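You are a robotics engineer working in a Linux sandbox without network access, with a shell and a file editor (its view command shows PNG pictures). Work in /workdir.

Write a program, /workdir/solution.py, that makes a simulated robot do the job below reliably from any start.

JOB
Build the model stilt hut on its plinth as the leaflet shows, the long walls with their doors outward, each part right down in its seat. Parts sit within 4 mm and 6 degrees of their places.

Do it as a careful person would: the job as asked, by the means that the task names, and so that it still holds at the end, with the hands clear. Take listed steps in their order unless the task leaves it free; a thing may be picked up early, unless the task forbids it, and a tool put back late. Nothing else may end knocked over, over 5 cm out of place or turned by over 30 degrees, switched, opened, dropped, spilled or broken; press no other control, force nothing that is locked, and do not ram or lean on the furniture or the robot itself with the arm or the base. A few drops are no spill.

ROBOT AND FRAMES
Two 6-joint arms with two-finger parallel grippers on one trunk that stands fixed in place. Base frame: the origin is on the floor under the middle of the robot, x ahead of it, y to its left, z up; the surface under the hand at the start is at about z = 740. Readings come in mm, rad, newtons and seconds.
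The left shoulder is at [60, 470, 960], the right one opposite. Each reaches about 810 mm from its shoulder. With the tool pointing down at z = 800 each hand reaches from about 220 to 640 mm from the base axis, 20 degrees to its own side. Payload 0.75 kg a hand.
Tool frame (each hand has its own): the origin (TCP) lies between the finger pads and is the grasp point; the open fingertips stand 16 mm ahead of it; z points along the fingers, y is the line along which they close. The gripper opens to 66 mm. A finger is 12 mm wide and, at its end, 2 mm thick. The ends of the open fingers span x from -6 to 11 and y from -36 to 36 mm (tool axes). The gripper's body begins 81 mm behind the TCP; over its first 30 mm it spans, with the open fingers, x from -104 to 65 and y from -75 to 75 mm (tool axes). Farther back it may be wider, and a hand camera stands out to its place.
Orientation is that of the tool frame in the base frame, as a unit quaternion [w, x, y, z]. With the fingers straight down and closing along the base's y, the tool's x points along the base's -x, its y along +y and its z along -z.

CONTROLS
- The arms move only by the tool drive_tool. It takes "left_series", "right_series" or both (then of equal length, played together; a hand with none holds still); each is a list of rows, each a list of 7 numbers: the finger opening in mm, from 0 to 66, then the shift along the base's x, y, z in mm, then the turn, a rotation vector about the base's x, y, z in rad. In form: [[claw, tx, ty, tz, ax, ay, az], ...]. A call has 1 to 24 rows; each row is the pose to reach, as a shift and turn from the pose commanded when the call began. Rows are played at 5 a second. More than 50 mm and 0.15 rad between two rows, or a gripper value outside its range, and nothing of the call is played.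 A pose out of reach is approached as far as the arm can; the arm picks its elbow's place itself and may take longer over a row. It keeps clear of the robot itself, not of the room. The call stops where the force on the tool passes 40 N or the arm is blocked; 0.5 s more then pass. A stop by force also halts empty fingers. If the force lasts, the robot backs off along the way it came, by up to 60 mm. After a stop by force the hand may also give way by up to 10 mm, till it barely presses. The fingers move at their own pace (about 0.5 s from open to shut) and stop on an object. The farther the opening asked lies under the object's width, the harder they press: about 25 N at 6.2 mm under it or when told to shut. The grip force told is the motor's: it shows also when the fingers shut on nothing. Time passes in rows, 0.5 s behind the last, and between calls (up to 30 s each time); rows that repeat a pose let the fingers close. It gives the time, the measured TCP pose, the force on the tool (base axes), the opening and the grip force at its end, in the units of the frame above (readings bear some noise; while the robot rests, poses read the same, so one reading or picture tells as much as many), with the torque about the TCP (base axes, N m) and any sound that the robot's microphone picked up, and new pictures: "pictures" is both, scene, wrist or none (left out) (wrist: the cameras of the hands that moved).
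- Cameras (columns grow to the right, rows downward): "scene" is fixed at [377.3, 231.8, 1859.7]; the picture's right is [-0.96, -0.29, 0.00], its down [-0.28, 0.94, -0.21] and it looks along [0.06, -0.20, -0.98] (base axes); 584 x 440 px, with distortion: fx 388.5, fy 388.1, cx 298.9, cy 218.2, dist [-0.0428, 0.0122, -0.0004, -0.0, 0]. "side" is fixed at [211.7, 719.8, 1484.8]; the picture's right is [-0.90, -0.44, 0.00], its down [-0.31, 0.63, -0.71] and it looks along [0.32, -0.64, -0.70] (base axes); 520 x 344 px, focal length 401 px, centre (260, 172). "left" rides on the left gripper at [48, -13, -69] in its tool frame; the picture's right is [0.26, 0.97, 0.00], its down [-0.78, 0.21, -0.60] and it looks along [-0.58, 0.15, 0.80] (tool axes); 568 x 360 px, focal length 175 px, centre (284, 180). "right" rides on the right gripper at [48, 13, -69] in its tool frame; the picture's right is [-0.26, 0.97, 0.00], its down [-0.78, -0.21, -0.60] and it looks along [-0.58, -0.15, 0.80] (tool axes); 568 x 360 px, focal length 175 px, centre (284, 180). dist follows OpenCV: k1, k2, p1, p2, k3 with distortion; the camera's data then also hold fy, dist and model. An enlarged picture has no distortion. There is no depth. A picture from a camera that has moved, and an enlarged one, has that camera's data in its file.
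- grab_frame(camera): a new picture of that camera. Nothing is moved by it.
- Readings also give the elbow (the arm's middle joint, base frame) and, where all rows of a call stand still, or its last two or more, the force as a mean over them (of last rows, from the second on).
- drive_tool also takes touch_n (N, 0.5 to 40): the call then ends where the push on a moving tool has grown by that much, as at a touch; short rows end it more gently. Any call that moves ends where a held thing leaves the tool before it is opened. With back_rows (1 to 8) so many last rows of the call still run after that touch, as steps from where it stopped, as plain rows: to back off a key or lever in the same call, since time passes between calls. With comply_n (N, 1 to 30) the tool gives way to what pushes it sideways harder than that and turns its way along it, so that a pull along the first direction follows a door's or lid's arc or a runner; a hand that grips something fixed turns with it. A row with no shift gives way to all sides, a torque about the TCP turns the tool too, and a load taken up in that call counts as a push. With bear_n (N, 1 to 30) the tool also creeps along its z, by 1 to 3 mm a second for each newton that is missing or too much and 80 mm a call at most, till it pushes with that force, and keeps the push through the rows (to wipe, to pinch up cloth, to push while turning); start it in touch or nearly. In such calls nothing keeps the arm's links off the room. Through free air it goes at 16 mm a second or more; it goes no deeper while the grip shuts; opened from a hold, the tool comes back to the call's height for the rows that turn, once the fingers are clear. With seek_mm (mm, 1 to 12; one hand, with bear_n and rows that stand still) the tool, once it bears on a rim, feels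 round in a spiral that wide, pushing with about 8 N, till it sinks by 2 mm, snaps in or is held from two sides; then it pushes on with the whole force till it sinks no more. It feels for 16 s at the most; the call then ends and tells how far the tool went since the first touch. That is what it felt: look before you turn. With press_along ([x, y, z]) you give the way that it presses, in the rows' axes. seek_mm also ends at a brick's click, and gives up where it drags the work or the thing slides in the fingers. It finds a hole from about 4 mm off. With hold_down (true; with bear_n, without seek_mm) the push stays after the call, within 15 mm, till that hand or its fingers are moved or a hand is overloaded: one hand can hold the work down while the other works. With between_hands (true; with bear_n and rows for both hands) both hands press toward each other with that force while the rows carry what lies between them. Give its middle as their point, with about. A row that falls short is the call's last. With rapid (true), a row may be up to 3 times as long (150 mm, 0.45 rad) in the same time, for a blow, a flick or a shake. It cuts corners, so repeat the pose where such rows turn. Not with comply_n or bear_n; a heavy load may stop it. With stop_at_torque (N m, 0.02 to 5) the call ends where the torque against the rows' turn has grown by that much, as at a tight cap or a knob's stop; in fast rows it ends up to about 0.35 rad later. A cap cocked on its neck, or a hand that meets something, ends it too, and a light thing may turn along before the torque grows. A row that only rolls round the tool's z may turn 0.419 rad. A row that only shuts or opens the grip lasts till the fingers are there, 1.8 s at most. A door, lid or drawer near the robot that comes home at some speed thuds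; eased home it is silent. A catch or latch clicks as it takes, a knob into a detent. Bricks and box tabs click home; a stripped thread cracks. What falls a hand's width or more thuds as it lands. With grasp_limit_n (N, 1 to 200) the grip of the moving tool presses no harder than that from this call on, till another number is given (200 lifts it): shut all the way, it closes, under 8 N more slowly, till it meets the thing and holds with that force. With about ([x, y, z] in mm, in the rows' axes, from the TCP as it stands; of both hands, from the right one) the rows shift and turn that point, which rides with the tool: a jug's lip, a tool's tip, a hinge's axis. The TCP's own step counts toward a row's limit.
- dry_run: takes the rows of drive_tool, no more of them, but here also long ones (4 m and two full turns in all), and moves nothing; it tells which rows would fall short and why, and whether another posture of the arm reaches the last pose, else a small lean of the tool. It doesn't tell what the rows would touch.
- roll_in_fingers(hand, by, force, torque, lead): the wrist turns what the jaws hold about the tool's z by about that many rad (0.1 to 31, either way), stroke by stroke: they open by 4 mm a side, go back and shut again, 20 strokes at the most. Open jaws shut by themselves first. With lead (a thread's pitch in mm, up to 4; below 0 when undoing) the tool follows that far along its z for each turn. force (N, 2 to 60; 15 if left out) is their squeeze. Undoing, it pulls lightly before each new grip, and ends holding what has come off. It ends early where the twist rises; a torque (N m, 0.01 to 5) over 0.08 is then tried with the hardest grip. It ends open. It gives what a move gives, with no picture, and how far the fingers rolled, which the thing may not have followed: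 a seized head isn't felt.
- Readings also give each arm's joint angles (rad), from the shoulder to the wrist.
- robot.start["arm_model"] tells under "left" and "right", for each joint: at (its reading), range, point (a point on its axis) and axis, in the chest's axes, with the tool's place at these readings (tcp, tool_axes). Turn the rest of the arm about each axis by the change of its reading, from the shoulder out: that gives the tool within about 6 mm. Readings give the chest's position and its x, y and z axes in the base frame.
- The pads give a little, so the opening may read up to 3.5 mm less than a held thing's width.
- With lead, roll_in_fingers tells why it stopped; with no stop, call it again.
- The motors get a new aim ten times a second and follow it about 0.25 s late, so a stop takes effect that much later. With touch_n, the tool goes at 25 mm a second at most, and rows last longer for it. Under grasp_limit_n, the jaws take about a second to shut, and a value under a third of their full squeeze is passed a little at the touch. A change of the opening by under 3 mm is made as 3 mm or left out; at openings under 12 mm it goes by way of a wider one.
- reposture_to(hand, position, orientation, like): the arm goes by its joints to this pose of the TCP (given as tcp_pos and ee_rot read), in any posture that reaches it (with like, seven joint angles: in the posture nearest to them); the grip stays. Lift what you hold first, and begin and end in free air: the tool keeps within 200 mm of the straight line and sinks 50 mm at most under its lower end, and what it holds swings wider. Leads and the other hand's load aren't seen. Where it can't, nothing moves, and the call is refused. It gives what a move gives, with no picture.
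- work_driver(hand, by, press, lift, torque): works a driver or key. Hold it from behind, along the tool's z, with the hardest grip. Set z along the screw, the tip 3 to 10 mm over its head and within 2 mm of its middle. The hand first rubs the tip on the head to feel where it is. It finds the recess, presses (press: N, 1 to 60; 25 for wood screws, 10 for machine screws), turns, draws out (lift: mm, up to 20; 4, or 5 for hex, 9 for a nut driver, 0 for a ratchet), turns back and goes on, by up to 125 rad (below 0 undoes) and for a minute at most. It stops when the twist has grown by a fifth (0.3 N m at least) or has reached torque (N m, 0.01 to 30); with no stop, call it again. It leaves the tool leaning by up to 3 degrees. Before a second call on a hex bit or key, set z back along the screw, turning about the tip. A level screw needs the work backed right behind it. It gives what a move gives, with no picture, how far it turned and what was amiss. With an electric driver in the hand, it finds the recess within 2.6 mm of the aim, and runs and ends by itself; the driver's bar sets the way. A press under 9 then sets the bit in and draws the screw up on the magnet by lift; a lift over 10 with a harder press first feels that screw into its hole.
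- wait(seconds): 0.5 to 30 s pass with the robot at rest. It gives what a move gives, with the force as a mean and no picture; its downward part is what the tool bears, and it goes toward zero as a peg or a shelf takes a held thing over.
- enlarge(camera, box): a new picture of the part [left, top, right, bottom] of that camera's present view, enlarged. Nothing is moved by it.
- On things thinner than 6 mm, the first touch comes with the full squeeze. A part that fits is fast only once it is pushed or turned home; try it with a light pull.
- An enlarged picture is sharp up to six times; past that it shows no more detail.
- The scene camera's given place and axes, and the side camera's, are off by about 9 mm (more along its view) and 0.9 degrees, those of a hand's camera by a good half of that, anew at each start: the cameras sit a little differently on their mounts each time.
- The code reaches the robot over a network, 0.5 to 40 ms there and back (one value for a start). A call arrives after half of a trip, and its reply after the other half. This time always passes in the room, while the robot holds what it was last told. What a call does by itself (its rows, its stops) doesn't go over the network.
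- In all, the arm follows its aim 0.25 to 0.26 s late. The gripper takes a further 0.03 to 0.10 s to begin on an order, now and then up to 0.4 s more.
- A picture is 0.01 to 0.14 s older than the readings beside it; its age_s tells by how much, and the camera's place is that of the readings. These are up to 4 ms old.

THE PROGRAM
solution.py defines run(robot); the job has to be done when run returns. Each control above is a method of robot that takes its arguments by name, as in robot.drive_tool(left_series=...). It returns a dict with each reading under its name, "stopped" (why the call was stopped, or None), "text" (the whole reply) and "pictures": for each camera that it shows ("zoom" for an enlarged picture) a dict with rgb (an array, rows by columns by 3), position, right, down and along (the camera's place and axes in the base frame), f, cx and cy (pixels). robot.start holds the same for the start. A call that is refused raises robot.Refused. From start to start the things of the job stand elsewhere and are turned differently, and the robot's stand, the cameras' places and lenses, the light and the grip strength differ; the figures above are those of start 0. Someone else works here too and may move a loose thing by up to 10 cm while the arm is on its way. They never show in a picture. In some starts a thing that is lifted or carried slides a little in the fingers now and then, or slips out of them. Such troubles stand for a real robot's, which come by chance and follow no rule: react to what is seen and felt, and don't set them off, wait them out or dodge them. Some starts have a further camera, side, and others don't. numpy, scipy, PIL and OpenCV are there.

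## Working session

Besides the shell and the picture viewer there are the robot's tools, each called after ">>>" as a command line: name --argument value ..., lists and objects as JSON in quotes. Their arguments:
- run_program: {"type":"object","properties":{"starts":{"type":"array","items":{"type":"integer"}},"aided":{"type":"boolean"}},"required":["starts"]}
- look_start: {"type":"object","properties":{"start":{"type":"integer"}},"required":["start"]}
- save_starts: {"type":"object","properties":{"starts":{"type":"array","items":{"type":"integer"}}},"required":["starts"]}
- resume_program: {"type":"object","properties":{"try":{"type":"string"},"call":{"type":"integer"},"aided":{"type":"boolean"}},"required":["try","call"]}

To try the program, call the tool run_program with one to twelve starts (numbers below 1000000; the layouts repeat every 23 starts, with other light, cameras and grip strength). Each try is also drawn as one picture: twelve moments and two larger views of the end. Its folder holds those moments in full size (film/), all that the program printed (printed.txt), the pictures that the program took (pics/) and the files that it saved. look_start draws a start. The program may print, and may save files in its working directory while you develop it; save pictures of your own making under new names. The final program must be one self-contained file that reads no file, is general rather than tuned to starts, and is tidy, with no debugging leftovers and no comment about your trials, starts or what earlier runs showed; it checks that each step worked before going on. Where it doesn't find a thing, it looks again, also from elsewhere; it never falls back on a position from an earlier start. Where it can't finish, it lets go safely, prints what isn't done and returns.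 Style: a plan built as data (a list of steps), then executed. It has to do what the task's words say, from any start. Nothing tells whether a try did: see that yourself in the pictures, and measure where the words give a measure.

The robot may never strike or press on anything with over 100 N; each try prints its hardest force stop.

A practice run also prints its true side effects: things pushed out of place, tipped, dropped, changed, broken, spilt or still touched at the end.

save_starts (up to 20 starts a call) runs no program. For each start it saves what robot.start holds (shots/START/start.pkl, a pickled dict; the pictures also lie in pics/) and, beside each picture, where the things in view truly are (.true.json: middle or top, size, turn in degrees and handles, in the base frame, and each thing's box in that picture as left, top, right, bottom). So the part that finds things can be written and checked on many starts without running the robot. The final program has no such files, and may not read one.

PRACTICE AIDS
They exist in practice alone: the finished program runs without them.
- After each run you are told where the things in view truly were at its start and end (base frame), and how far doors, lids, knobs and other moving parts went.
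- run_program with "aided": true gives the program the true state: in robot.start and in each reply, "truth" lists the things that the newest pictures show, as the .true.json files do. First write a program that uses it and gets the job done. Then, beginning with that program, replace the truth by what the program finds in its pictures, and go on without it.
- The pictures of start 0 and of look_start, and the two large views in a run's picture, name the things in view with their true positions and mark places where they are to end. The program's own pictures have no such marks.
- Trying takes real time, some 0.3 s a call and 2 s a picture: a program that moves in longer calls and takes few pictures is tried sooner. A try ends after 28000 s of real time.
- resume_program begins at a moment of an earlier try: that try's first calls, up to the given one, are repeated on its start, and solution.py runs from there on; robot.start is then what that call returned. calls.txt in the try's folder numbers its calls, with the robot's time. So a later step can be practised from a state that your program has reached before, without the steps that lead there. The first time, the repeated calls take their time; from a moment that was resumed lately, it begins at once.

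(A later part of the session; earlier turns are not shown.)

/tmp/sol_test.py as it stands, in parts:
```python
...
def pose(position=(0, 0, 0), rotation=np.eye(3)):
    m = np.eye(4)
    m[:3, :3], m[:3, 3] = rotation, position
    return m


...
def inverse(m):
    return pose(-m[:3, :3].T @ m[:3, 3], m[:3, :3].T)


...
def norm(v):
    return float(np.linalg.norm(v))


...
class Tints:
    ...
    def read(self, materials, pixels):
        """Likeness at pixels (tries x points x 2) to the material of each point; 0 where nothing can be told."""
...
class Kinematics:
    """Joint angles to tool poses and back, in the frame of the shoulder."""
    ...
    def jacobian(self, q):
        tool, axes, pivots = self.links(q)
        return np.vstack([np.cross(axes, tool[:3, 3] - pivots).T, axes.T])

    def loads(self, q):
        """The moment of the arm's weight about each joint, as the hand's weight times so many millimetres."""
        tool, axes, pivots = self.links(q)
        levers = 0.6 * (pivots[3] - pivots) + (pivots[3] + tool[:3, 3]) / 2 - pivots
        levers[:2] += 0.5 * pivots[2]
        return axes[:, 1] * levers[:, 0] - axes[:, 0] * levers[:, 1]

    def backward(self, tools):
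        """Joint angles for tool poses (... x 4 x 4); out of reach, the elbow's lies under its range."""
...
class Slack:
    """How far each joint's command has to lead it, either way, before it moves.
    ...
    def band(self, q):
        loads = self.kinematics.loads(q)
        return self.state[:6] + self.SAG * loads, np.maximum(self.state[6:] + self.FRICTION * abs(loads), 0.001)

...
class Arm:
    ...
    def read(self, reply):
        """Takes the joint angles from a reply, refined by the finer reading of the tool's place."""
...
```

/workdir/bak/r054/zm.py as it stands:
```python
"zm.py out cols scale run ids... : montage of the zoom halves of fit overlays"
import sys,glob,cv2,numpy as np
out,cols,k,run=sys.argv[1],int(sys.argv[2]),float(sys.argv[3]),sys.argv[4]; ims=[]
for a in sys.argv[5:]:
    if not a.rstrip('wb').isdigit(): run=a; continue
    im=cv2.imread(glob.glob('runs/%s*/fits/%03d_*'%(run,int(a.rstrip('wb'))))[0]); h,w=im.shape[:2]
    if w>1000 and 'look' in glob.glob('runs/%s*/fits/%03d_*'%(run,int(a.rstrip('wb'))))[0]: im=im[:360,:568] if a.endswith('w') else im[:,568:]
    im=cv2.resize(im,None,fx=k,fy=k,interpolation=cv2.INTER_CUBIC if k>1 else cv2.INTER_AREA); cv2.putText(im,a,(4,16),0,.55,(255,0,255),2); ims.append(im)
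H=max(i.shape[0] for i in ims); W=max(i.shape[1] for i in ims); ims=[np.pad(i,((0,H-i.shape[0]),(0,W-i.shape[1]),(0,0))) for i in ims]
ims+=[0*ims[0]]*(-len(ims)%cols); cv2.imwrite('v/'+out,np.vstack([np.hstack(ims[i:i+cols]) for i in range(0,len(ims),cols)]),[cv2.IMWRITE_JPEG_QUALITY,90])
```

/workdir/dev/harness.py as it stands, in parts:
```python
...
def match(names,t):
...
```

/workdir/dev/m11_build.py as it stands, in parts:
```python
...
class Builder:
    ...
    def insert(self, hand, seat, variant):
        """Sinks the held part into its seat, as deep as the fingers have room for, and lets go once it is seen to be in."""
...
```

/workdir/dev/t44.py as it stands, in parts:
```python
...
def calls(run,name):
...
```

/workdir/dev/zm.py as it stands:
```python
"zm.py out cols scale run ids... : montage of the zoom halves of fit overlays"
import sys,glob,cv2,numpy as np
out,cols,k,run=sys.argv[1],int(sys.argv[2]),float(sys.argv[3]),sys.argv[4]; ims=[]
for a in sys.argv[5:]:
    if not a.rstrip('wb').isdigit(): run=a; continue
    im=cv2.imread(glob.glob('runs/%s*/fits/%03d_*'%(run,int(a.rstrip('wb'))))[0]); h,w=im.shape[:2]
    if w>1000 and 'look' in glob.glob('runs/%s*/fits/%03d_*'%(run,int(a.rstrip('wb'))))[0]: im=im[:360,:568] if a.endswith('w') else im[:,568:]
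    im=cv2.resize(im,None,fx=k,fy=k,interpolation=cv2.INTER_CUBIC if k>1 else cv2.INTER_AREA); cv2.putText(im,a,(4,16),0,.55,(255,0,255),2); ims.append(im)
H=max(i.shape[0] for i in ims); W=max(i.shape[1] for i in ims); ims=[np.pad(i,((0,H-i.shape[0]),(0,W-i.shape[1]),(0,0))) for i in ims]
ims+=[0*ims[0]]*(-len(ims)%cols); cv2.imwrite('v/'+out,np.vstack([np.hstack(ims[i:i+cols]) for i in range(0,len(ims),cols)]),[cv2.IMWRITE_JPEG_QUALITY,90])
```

```bash
cd /workdir && cat > dev/t50.py <<'E'
"excess of lag over the slack band at the end of each call"
import sys,json,glob; sys.path.insert(0,'/workdir/dev')
from m11_build import *
np.set_printoptions(precision=1,suppress=True,linewidth=200)
allx=[]
for d in sorted(sum([glob.glob('/workdir/runs/%s*'%p) for p in sys.argv[1:]],[])):
    K={'left':Kinematics(1),'right':Kinematics(-1)}; hits=[]
    for l in open(d+'/calls.jsonl'):
        n,k,a,r,st=json.loads(l)
        if k!='drive_tool' or not st: continue
        name=next(x for x in a if x.endswith('_series'))[:-7]; row=np.array(a[name+'_series'][-1]); c=np.array(st[name]['command'])
        cmd=pose(c[:3,3]+row[1:4],rot(row[4:])@c[:3,:3]); sh=pose((60,470*(1 if name=='left' else -1),960))
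        qc=K[name].backward(inverse(sh)@cmd); q=np.delete(r[name+'_joint angles'],2)
        s=Slack(K[name]); s.state=np.array(st[name]['slack']); mid,half=s.band(q); lag=qc-q
        ex=K[name].jacobian(q)[:3]@(lag-np.clip(lag,mid-half,mid+half)); nrow=len(a[name+'_series'])
        if nrow<24: 
            allx.append(norm(ex))
            if norm(ex)>10: hits.append('%d/%d:%s%s'%(n,nrow,ex.round().astype(int).tolist(),(st[name]['held'] or '')[:4]))
    print(d[-12:],len(hits),' '.join(hits[:9]))
print(np.percentile(allx,[50,90,99,99.9]))
E
python3 dev/t50.py 061 065
```

```text
061_start138 3 527/1:[-3, 2, -11]deck 537/8:[-9, 2, -8] 970/16:[-4, 3, -11]rail
061_start139 10 70/2:[-14, 12, -3] 71/2:[-12, 10, -2] 72/2:[-9, 5, -4] 75/2:[-9, 5, -3] 76/2:[-11, 6, -4] 77/2:[-13, 7, -5] 78/2:[-13, 8, -4] 79/2:[-13, 6, -6] 80/2:[-11, 6, -4]
061_start140 5 108/2:[-15, -14, -1] 112/2:[-12, -9, -2] 113/2:[-13, -9, -2] 116/2:[-8, -6, -1] 117/2:[-12, -10, -1]
061_start142 1 406/1:[-1, 3, -9]deck
061_start143 0 
061_start144 9 113/2:[-13, 10, -1] 114/2:[-15, 11, -2] 115/2:[-17, 14, -2] 116/2:[-18, 14, -1] 117/2:[-15, 13, -1] 118/2:[-15, 11, -2] 119/2:[-13, 11, 0] 120/2:[-13, 11, 0] 121/2:[-14, 11, -1]
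061_start146 0 
061_start150 11 79/2:[-17, 26, 1] 80/2:[-14, 20, 1] 81/2:[-7, 14, 2] 82/2:[-5, 11, 2] 83/2:[-8, 12, 0] 84/2:[-9, 13, 1] 85/2:[-10, 14, 0] 86/2:[-9, 15, 2] 87/2:[-12, 14, 0]
061_start151 10 118/2:[-23, -19, -1] 119/2:[-13, -10, 0] 121/2:[-10, -8, 0] 122/2:[-16, -13, 0] 123/2:[-18, -14, 0] 124/2:[-11, -8, 0] 579/3:[1, 1, 11]wall 580/11:[-1, -2, -10]wall 688/5:[1, 3, 12]
061_start157 28 184/2:[-8, 7, -4] 520/1:[-7, 7, -6]stil 521/1:[-8, 10, -5]stil 522/1:[-9, 11, -5]stil 523/1:[-9, 11, -6]stil 524/1:[-10, 13, -5]stil 525/1:[-11, 13, -5]stil 907/1:[-2, 4, -12]deck 908/2:[-2, 3, -9]
061_start159 7 73/2:[-12, -12, -1] 74/2:[-11, -11, -1] 75/2:[-9, -10, 0] 76/2:[-8, -7, -1] 81/2:[-7, -7, 0] 751/1:[-1, -2, -10]wall 1281/1:[-4, -5, -9]boat
061_start160 14 75/2:[-11, -7, -4] 76/2:[-10, -6, -4] 77/2:[-9, -5, -4] 78/2:[-9, -3, -5] 79/2:[-8, -4, -4] 502/1:[-3, 2, -11]deck 503/1:[-4, 2, -13]deck 504/1:[-3, 2, -10]deck 505/1:[-4, 3, -18]deck
065_start164 0 
065_start166 4 463/1:[-2, 1, -10]deck 977/4:[0, 1, 11] 1080/4:[4, 1, 10]boat 1112/4:[2, 3, 13]
065_start168 0 
065_start170 19 154/2:[-20, -17, -2] 155/2:[-17, -14, -2] 156/2:[-15, -12, -2] 157/2:[-16, -14, -2] 158/2:[-18, -15, -2] 159/2:[-17, -14, -2] 160/2:[-17, -13, -2] 161/2:[-17, -14, -2] 162/2:[-17, -13, -1]
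065_start171 10 154/2:[-14, 8, -3] 155/2:[-12, 7, -3] 156/2:[-10, 6, -2] 157/2:[-11, 6, -2] 158/2:[-13, 7, -2] 159/2:[-13, 8, -3] 160/2:[-13, 7, -3] 161/2:[-12, 7, -2] 162/2:[-12, 7, -3]
065_start172 10 86/2:[-17, 16, 0] 87/2:[-16, 13, -1] 88/2:[-16, 12, -2] 89/2:[-17, 13, -1] 90/2:[-17, 15, 0] 91/2:[-18, 14, -1] 92/2:[-17, 16, 0] 93/2:[-18, 14, -1] 94/2:[-17, 14, -1]
065_start175 9 460/5:[-2, 1, -10]deck 475/1:[-3, 1, -10]deck 923/7:[3, 11, 7]rail 1036/1:[-10, -9, -13] 1075/4:[1, 3, 10] 1618/21:[-11, 6, -18] 1629/3:[-17, 13, -15] 1633/10:[13, -11, 3] 1639/13:[-13, 7, -26]
065_start176 10 115/2:[-16, 15, 0] 116/2:[-15, 10, 0] 117/2:[-14, 10, -1] 118/2:[-16, 11, -1] 119/2:[-16, 13, -1] 120/2:[-17, 12, -1] 121/2:[-15, 12, -1] 122/2:[-13, 10, 0] 123/2:[-14, 11, -1]
065_start177 0 
065_start178 0 
065_start179 1 965/4:[3, 0, 10]stai
065_start181 1 558/5:[-2, -3, -14]
[ 1.2  4.2  8.8 22.3]
```

```bash
cd /workdir && sed -i 's/if nrow<24: /if nrow<24 and not (nrow==2 and not st[name]["held"]): /' dev/t50.py && python3 dev/t50.py 054 065_start170 | cut -c1-260; awk '/STEP 18 /{p=1} /TROUBLE/{if(p){n++; if(n>1) exit}} p' runs/065_start175/log.txt | grep -vE "alone" | cut -c1-200 | head -90
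```

```text
054_start118 1 538/22:[258, 199, 52]wall
054_start122 0 
054_start124 7 197/18:[-1, -5, -15]stil 200/5:[5, 3, 13]stil 632/10:[1, 0, 15] 635/3:[1, 0, 11] 686/1:[-6, -3, -10] 779/3:[2, 1, 10] 1004/10:[2, -2, 12]
054_start125 1 1149/21:[-7, -2, -11]
054_start126 1 745/1:[-4, -3, -10]end
054_start129 0 
054_start130 1 1150/4:[1, 1, 11]
054_start131 0 
054_start132 0 
054_start133 1 894/21:[-6, 6, -6]
054_start135 1 1085/23:[-1, -1, -13]
065_start170 8 780/10:[-1, -1, -11]end 1011/9:[16, 18, -20]roof 1012/1:[6, 9, -11]roof 1013/1:[-13, -19, 4]roof 1014/1:[-7, -11, 5]roof 1019/1:[0, 1, -20]roof 1031/6:[7, -7, 24] 1035/6:[1, -13, 21]
[ 1.2  4.   7.1 14.5]
STEP 18 13_(railing) call 708
== left railing right cost 3.41 tilt 32.0 at [  0.   -43.94  40.27]   t 731.5
  #99 look t1004
  each []
  look railing [  0.94 170.24] vote 0.0 all [ 0.98 29.08] bias [-0.33 -0.58  0.08  0.2  -0.03  0.03] sd [0.87 0.89 0.05 0.05 0.05 0.32]
  hover 0.26 8.73
  hover 0.75 3.99
  hover 1.66 -0.32
  hover 0.57 -0.89
  #100 look t1007
  each []
  look railing [  0.92 183.68] vote 0.0 all [ 0.94 18.  ] bias [-0.33 -0.42 -0.01  0.29  0.03  0.1 ] sd [0.88 0.88 0.05 0.05 0.05 0.31]
  hover 0.42 1.74
  hover 0.61 0.93
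  lower 4.4 [-1.27  0.16  3.47] [-0.34 -0.02  0.12] [-1.1  1.1  3.1] None
  lower 0.48 [-1.41  0.35 -0.04] [-0.32  0.02  0.09] [-2.4  0.1  3.4] None
  gripped 11.0 11.7 [ 0.97 -0.59  0.88  0.01 -0.    0.  ]
  #101 look t1027
  each []
  look railing [  0.95 306.52] vote 0.9 all [  0.83 839.52] bias [ 0.07 -0.35  0.68 -0.09 -0.19 -0.28] sd [0.08 0.82 0.63 0.9  0.22 0.14]
  in hand [ 0.03  0.71  1.41  1.18  0.79 -0.5 ]
  hover 1.7 0.13
  hover 0.74 0.2
  #102 look t1031
  each [('wall', True, 0.64, 211)]
  look railing [  0.91 334.36] vote 0.93 all [  0.81 796.96] bias [-0.   -0.4   1.   -0.1  -0.43 -0.26] sd [0.06 0.7  0.49 0.73 0.17 0.11]
  in hand [ 0.04  0.65  1.24  1.07  0.57 -0.45]
  hover 1.17 -1.15
  hover 1.39 1.24
  hover 0.41 -2.52
  hover 0.56 2.8
  lower 9.47 [-0.09 -0.76 12.04] [-0.51  0.97 -0.67] [ 3.6  6.1 -3.1] None
  peck [0. 0.] [ 0.79 -0.08 16.19] 16.9
  #103 look t1045
  each []
  look railing [  0.91 328.16] vote 0.93 all [  0.82 830.92] bias [ 0.29 -0.48  0.7  -0.15 -0.4  -0.18] sd [0.07 0.68 0.5  0.72 0.18 0.11]
  in hand [-0.03  0.65  1.28  1.06  0.58 -0.39]
  rests 16.9 seen [[0.3, 0.3, 17.1], [1.3, 0.3, 16.1]] least 0.0 lift 2.5
  #104 look t1052
  each []
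  look railing [  0.95 321.76] vote 0.92 all [  0.8  931.36] bias [ 0.02 -0.2   0.46 -0.15 -0.18 -0.18] sd [0.07 0.58 0.41 0.59 0.17 0.11]
  in hand [-0.05  0.69  1.65  1.11  0.84 -0.41]
  hover 0.65 4.39
  hover 1.28 -2.07
  #105 look t1057
  each []
  look railing [  0.91 334.08] vote 0.94 all [  0.83 839.12] bias [ 0.14 -0.23  0.7  -0.22 -0.31 -0.2 ] sd [0.05 0.57 0.37 0.55 0.14 0.09]
  in hand [-0.02  0.66  1.51  1.04  0.65 -0.39]
  hover 1.11 0.46
  hover 0.42 -1.84
  hover 0.46 -0.95
  lower 2.04 [0.14 0.92 3.13] [ 0.06  0.6  -0.4 ] [2.  3.3 2.7] None
  lower -0.0 [0.37 1.19 2.83] [ 0.18  0.55 -0.4 ] [0.6 2.  3.2] None
  peck [0. 0.] [-1.19  0.36  6.99] 7.4
  hover 0.42 -1.1
  lower 1.35 [1.23 1.15 4.03] [-0.05  0.26 -0.22] [11.6 17.6 -2.1] None
  lower -0.15 [0.92 0.88 3.19] [-0.12  0.3  -0.16] [10.3 17.  -0.3] None
  peck [0.67 0.  ] [-0.21  0.91  7.34] 7.56
  hover 1.6 2.63
  hover 0.75 1.32
  hover 0.61 0.72
  lower 3.33 [-1.3  -0.96  2.16] [0.13 0.53 0.13] [11.2 20.1 -1.2] None
  lower -0.0 [-0.62 -0.43  2.17] [0.39 0.28 0.04] [10.5 17.5 -0.9] None
  lower -1.5 [-0.75  0.73  1.47] [ 0.66 -0.07  0.18] [ 9.5 17.5  1.1] None
  lower -3.0 [-0.72  1.38  0.53] [ 0.68 -0.56  0.32] [ 2.8  6.2 -0.6] None
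  peck [ 0.67 -0.67] [-0.7  -1.4   4.68] 4.26
  #106 look t1102
  each [('wall', True, 0.42, 305), ('end', True, 0.43, 230)]
  look railing [  0.93 337.28] vote 0.93 all [  0.57 830.08] bias [-1.1   0.38  1.59 -0.16 -0.51 -0.26] sd [0.06 0.65 0.45 0.64 0.16 0.1 ]
  in hand [-0.43  1.22  2.39  1.97  0.64  0.06]
  rests 4.26 seen [[0.4, -2.3, 3.3], [-0.7, -2.4, 4.5]] least 0.0 lift 2.5
  #107 look t1127
  each [('wall', True, 0.56, 206)]
  look railing [  0.54 306.84] vote 0.89 all [   0.79 1148.36] bias [ 0.19 -0.42  0.32 -0.13 -0.24 -0.2 ] sd [0.25 0.6  0.81 0.86 0.39 0.18]
  seated 0.54 [ 1.48  0.45  1.74 -0.83  4.2  -0.08]
  #108 look t1136
  each []
  look railing [  0.6  574.28] vote 0.67 all [   0.83 1012.24] bias [ 0.47 -0.3   0.34  0.22 -0.24  0.05] sd [0.29 0.3  0.39 0.28 0.39 0.25]
  seated 0.6 [ 0.7  -0.9  11.72 -0.04  4.44 -0.6 ]
  #109 look t1138
  each []
  look railing [  0.6  575.96] vote 0.68 all [   0.83 1008.8 ] bias [ 0.47 -0.23  0.37  0.22 -0.28  0.03] sd [0.3  0.3  0.39 0.28 0.39 0.25]
  seated 0.6 [ 0.6  -0.89 11.64 -0.    4.41 -0.54]
  #110 look t1148
  each []
  look railing [  0.6  261.64] vote 0.87 all [  0.81 980.04] bias [ 0.65 -0.12  0.18  0.2  -0.19 -0.02] sd [0.34 0.64 1.86 1.42 0.71 0.22]
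  seated 0.6 [  4.17   0.61   3.1   -5.35 -11.8   -0.4 ]
TROUBLE the left railing isn't right in its seat
  plinth 1.49 [ 0.66  0.9  -0.   -0.   -0.   -0.19]
  gone railing [494.86  -2.15 836.56] 0.77
```

```bash
cd /workdir && python3 dev/zm.py a.jpg 3 0.9 065_start175 105 106 106w 107 108 110; awk '/STEP 18 /{p=1} p' runs/065_start175/log.txt | grep -E "TROUBLE|^==|seated|rests|peck|pressed|! call|gone" | cut -c1-170 | sed -n 11,60p
```

```text
  seated 0.6 [  4.17   0.61   3.1   -5.35 -11.8   -0.4 ]
TROUBLE the left railing isn't right in its seat
  gone railing [494.86  -2.15 836.56] 0.77
== search left ((480, 260, 960), 0, 0, 0)
== search left ((480, 260, 960), -90, 0, 0)
== search left ((400, 330, 960), 90, 0, 0)
== search left ((330, 230, 1000), -40, 0, 180)
== search left ((470, 60, 1000), -60, 25, 90)
== search right ((480, 260, 960), 0, 0, 0)
== search right ((480, 260, 960), -90, 0, 0)
== search right ((400, 330, 960), 90, 0, 0)
== search right ((330, 230, 1000), -40, 0, 180)
== search right ((470, 60, 1000), -60, 25, 90)
== left railing right cost 3.84 tilt 32.0 at [ 0.   43.94 40.27]   t 1058.9
! call 912 drive_tool 'stopped in row 1 (right hand): the held thing left the tool; the commanded pose is now the measured one' | right joints allow a turn about the tool
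  peck [0. 0.] [-2.56  1.43 -2.56] -2.79
TROUBLE the railing doesn't sit in the fingers as it should
== examine railing [ 408.16 -255.03  740.  ]
== search left ((480, 260, 960), 0, 0, 0)
== search left ((480, 260, 960), -90, 0, 0)
== search left ((400, 330, 960), 90, 0, 0)
== search left ((330, 230, 1000), -40, 0, 180)
== search left ((470, 60, 1000), -60, 25, 90)
== search right ((480, 260, 960), 0, 0, 0)
== search right ((480, 260, 960), -90, 0, 0)
== search right ((400, 330, 960), 90, 0, 0)
== search right ((330, 230, 1000), -40, 0, 180)
== examine railing [240.32  35.53 795.  ]
== search right ((470, 60, 1000), -60, 25, 90)
== suspect back deck board
  seated 0.9 [ -0.6    0.66 -13.     1.84   9.63   0.38]
== left railing right cost 3.47 tilt 32.0 at [ 0.   34.44 40.27]   t 1443.4
  peck [0. 0.] [-0.95 -0.22  2.09] 2.29
  rests 2.29 seen [[-1.3, 0.0, 3.6], [-2.2, 0.1, 4.9]] least 0.0 lift 2.5
  seated 0.76 [-5.5  -0.03  2.04  0.44 -5.85  2.05]
  seated 0.69 [ 3.44  2.88 -3.87  0.04  8.88  2.13]
  seated 0.69 [ 3.75  3.07 -3.72  0.15  8.71  1.99]
  seated 0.86 [ 2.27 -0.12 -2.58  0.83  8.92  2.33]
TROUBLE the left railing isn't right in its seat
== examine railing [497.45   8.81 830.85]
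== examine railing [484.67  88.22 750.45]
== examine railing [527.33  26.03 785.27]
== examine railing [528.83  24.95 793.84]
== search left ((480, 260, 960), 0, 0, 0)
== search left ((480, 260, 960), -90, 0, 0)
== search left ((400, 330, 960), 90, 0, 0)
== search left ((330, 230, 1000), -40, 0, 180)
== search left ((470, 60, 1000), -60, 25, 90)
== search right ((480, 260, 960), 0, 0, 0)
== search right ((480, 260, 960), -90, 0, 0)
```

View /workdir/v/a.jpg

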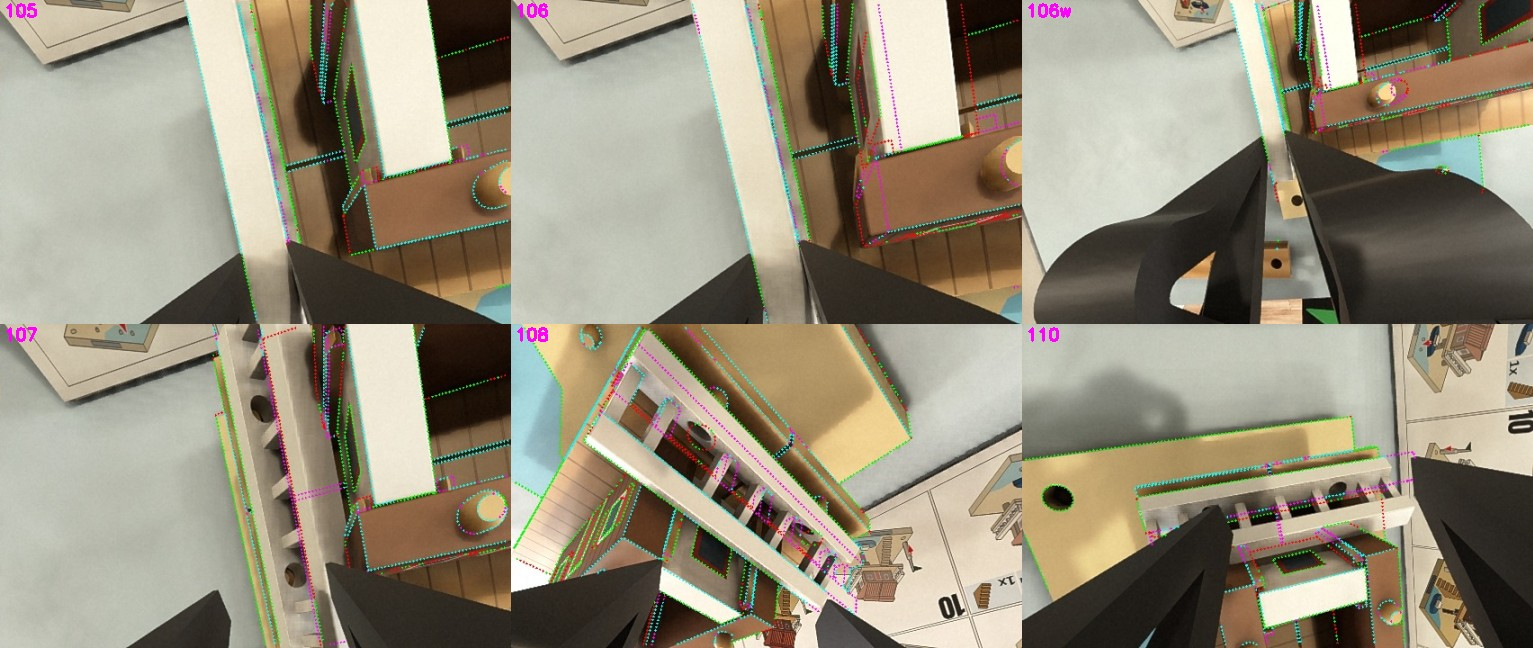

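```bash
cd /workdir && cat > dev/t51.py <<'E'
import re,glob,ast,sys
kind=sys.argv[1]
for f in sorted(sum([glob.glob('runs/%s_*/log.txt'%p) for p in sys.argv[2:]],[])):
    L=open(f).read().split('\n'); out=None; alls=[]
    for l in L:
        if l.startswith('== ') or l.startswith('STEP'):
            if out: print(out[:230])
            out=None
            m=re.match(r'== (\w+) %s.* (left|right) cost .* tilt ([\d.]+) at \[(.*?)\]'%kind,l)
            if m and 'RELAY' not in l: out='%s %s%s t%d y%d:'%(f[14:17],m[1][0],m[2][0].upper(),float(m[3]),float(m[4].split()[1])); alls=[]
        if not out: continue
        m=re.match(r'  look \w+ \[ *([\d.]+).*all \[ *([\d.]+).*sd \[(.*)\]',l)
        if m: alls.append(m[2]); sd=m[3].split()
        m=re.match(r'  peck \[.*?\] \[(.*?)\] (.*)',l)
        if m: v=[float(x) for x in m[1].split()]; out+=' p(%.1f,%.1f)%.1f'%(v[0],v[1],float(m[2]))
        m=re.match(r'  rests (\S+) seen (.*) least',l)
        if m: s=ast.literal_eval(m[2]); out+=' R[%s>%s sy%s y%.1f z%.1f]'%(alls[-2],alls[-1],sd[1],s[0][1],max(x[2] for x in s))
        m=re.match(r'  seated (\S+) \[(.*)\]',l)
        if m:
            v=[float(x) for x in m[2].split()]; out+=' OK' if max(abs(x) for x in v[:3])<1.8 and abs(v[4])<3 and float(m[1])>.45 else ' BAD%s'%[round(x) for x in v]
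        if l.startswith('TROUBLE'): out+=' T:'+l[8:40]
E
python3 dev/t51.py railing 061 065
```

```text
138 lL t12 y0: T:the railing doesn't sit in the f
138 lL t12 y0: p(0.3,-0.4)7.4 p(0.7,2.8)11.1 R[0.71>0.71 sy0.93 y2.9 z11.0] p(-1.2,-0.9)3.0 R[0.71>0.74 sy1.16 y-2.9 z7.0] p(0.6,2.8)10.8 R[0.71>0.73 sy0.62 y2.7 z11.0] p(1.5,1.6)7.2 p(-1.0,0.1)4.8 R[0.72>0.75 sy0.53 y-0.1 z5.1] O
138 rR t32 y43: p(0.8,0.8)3.3 R[0.88>0.89 sy0.6 y0.9 z6.6] p(-0.3,-0.3)3.5 R[0.89>0.88 sy0.53 y-0.8 z4.3] OK
139 rR t12 y0: p(0.1,-0.1)4.4 R[0.86>0.87 sy0.19 y0.3 z4.3] OK
139 lR t0 y-2: p(0.1,-0.2)3.6 R[0.81>0.79 sy0.34 y0.0 z3.9] OK
140 rR t32 y43: p(-1.7,1.2)4.1 R[0.85>0.85 sy0.63 y0.7 z4.3] OK
140 lL t12 y0: p(0.6,0.0)3.7 R[0.79>0.82 sy0.21 y0.1 z3.9] OK
146 lR t32 y-34: p(0.1,-0.3)1.7 R[0.84>0.85 sy0.54 y-0.0 z1.3] OK
146 rR t12 y5: p(0.7,-0.5)2.6 R[0.88>0.86 sy0.52 y-0.3 z3.0] OK
150 rR t46 y-45: p(-0.5,0.6)14.2 R[0.92>0.91 sy0.56 y0.5 z14.4] p(1.1,0.1)4.8 R[0.92>0.91 sy0.56 y0.6 z4.9] OK
150 lR t23 y4: p(0.8,-0.3)1.1 R[0.89>0.89 sy0.58 y0.0 z1.6] OK
151 rR t23 y4: p(0.6,-0.5)3.5 R[0.89>0.89 sy0.53 y-0.2 z3.8] OK
151 lR t46 y45: p(0.4,0.5)4.5 R[0.8>0.8 sy0.21 y0.8 z4.2] OK
157 lR t12 y0: p(-0.1,-0.6)3.6 R[0.85>0.83 sy0.23 y0.4 z4.7] OK
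157 rR t0 y-2: p(0.3,-0.3)4.1 R[0.78>0.76 sy0.34 y0.7 z4.1] BAD[-2, 1, 2, 2, 4, 0] OK
159 rR t32 y-43: p(0.4,-0.2)4.6 R[0.85>0.88 sy0.63 y0.1 z5.0] OK
159 lL t23 y4: p(-0.4,-0.4)2.4 R[0.83>0.84 sy0.56 y-0.6 z2.2] OK
160 lL t32 y3: p(0.4,0.4)4.7 R[0.86>0.87 sy0.55 y0.4 z5.2] OK
160 rR t23 y29: p(0.6,-0.2)2.7 R[0.82>0.86 sy0.22 y-0.2 z1.9] OK
164 rR t12 y5: p(-0.2,-0.2)1.9 R[0.86>0.84 sy0.45 y-0.8 z1.8] OK
164 lR t40 y-44: p(0.6,-0.2)2.0 R[0.8>0.82 sy0.55 y0.2 z1.5] OK
166 lL t23 y-4: p(0.8,1.4)0.9 R[0.83>0.79 sy0.52 y0.5 z1.3] OK
166 rR t32 y43: p(0.2,-0.8)0.6 R[0.87>0.85 sy0.88 y-0.7 z2.1] OK
168 rL t32 y-34: T:the railing has slipped out of t
168 rR t51 y35: T:the railing has slipped out of t
168 rR t46 y45: p(0.9,-1.1)7.3 p(-1.0,0.9)4.3 R[0.86>0.86 sy0.25 y1.0 z4.4] OK
168 lL t12 y0: p(0.4,1.2)4.4 R[0.73>0.76 sy0.25 y0.6 z4.2] OK
170 rR t23 y4: p(-0.2,1.0)6.5 p(-0.5,-1.0)3.5 R[0.9>0.89 sy0.52 y-0.6 z4.0] OK
170 lR t57 y43: p(0.5,-0.1)5.4 R[0.85>0.86 sy0.21 y-0.3 z5.4] OK
171 rR t12 y0: p(1.4,-1.0)7.6 p(-0.6,0.6)4.4 R[0.79>0.77 sy0.19 y0.4 z4.2] OK
171 lR t23 y-33: T:there is no room to set the rail
171 lR t32 y34: p(-0.9,-0.5)4.7 R[0.74>0.71 sy0.6 y-0.5 z5.0] OK
172 rR t0 y-2: p(0.2,-0.2)2.8 R[0.75>0.74 sy0.42 y-0.3 z3.6] OK
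172 lR t32 y43: p(0.3,-0.2)3.4 R[0.79>0.78 sy0.66 y-1.0 z4.9] BAD[0, -1, 2, 1, 1, 0] BAD[1, -3, 7, 0, 0, 0] BAD[1, -2, 7, 0, 0, 0] BAD[0, -2, 7, 0, 0, 0] T:the left railing isn't right in 
172 lL t32 y-3: p(0.5,0.8)3.9 R[0.83>0.86 sy0.59 y0.7 z3.9] OK
175 lR t32 y-43: p(0.8,-0.1)16.9 R[0.81>0.82 sy0.68 y0.3 z17.1] p(-1.2,0.4)7.4 p(-0.2,0.9)7.6 p(-0.7,-1.4)4.3 R[0.83>0.57 sy0.65 y-2.3 z4.5] BAD[1, 0, 2, -1, 4, 0] BAD[1, -1, 12, 0, 4, -1] BAD[1, -1, 12, 0, 4, -1] BAD[4, 1, 3, -5,
175 lR t32 y43: p(-2.6,1.4)-2.8 T:the railing doesn't sit in the f
175 lR t32 y34: p(-0.9,-0.2)2.3 R[0.77>0.3 sy0.88 y0.0 z4.9] BAD[-6, 0, 2, 0, -6, 2] BAD[3, 3, -4, 0, 9, 2] BAD[4, 3, -4, 0, 9, 2] BAD[2, 0, -3, 1, 9, 2] T:the left railing isn't right in 
176 rR t0 y-2: p(1.7,-1.1)8.1 p(-0.4,1.3)4.1 R[0.81>0.8 sy0.35 y0.7 z4.4] OK
176 lR t32 y-3: p(-0.1,-0.3)6.7 p(0.4,-0.5)8.7 p(-1.6,1.4)1.1 R[0.81>0.82 sy0.6 y0.5 z1.5] OK
177 lR t40 y-44: p(0.3,-0.8)2.2 R[0.9>0.91 sy0.46 y-0.7 z2.6] OK
177 rR t0 y2: p(0.3,0.5)4.2 R[0.83>0.83 sy0.35 y-0.3 z5.3] OK
178 lR t46 y45: p(0.1,0.7)4.0 R[0.88>0.88 sy0.58 y0.3 z4.3] OK
178 rR t23 y-4: p(-1.3,-0.5)8.7 p(0.3,-0.1)7.3 p(0.7,1.1)4.8 R[0.81>0.82 sy0.46 y1.1 z5.5] OK
179 rR t32 y-3: p(0.1,-0.0)4.8 R[0.84>0.84 sy0.57 y0.3 z4.7] OK
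179 lL t12 y0: p(-0.1,-0.9)3.3 R[0.77>0.77 sy0.28 y-0.7 z4.2] OK
181 rR t23 y4: p(-0.1,0.5)2.3 R[0.89>0.88 sy0.51 y0.5 z2.4] OK
181 lL t12 y0: p(0.4,1.3)7.9 p(0.4,0.2)5.5 R[0.8>0.82 sy0.19 y-0.2 z6.1] OK
```

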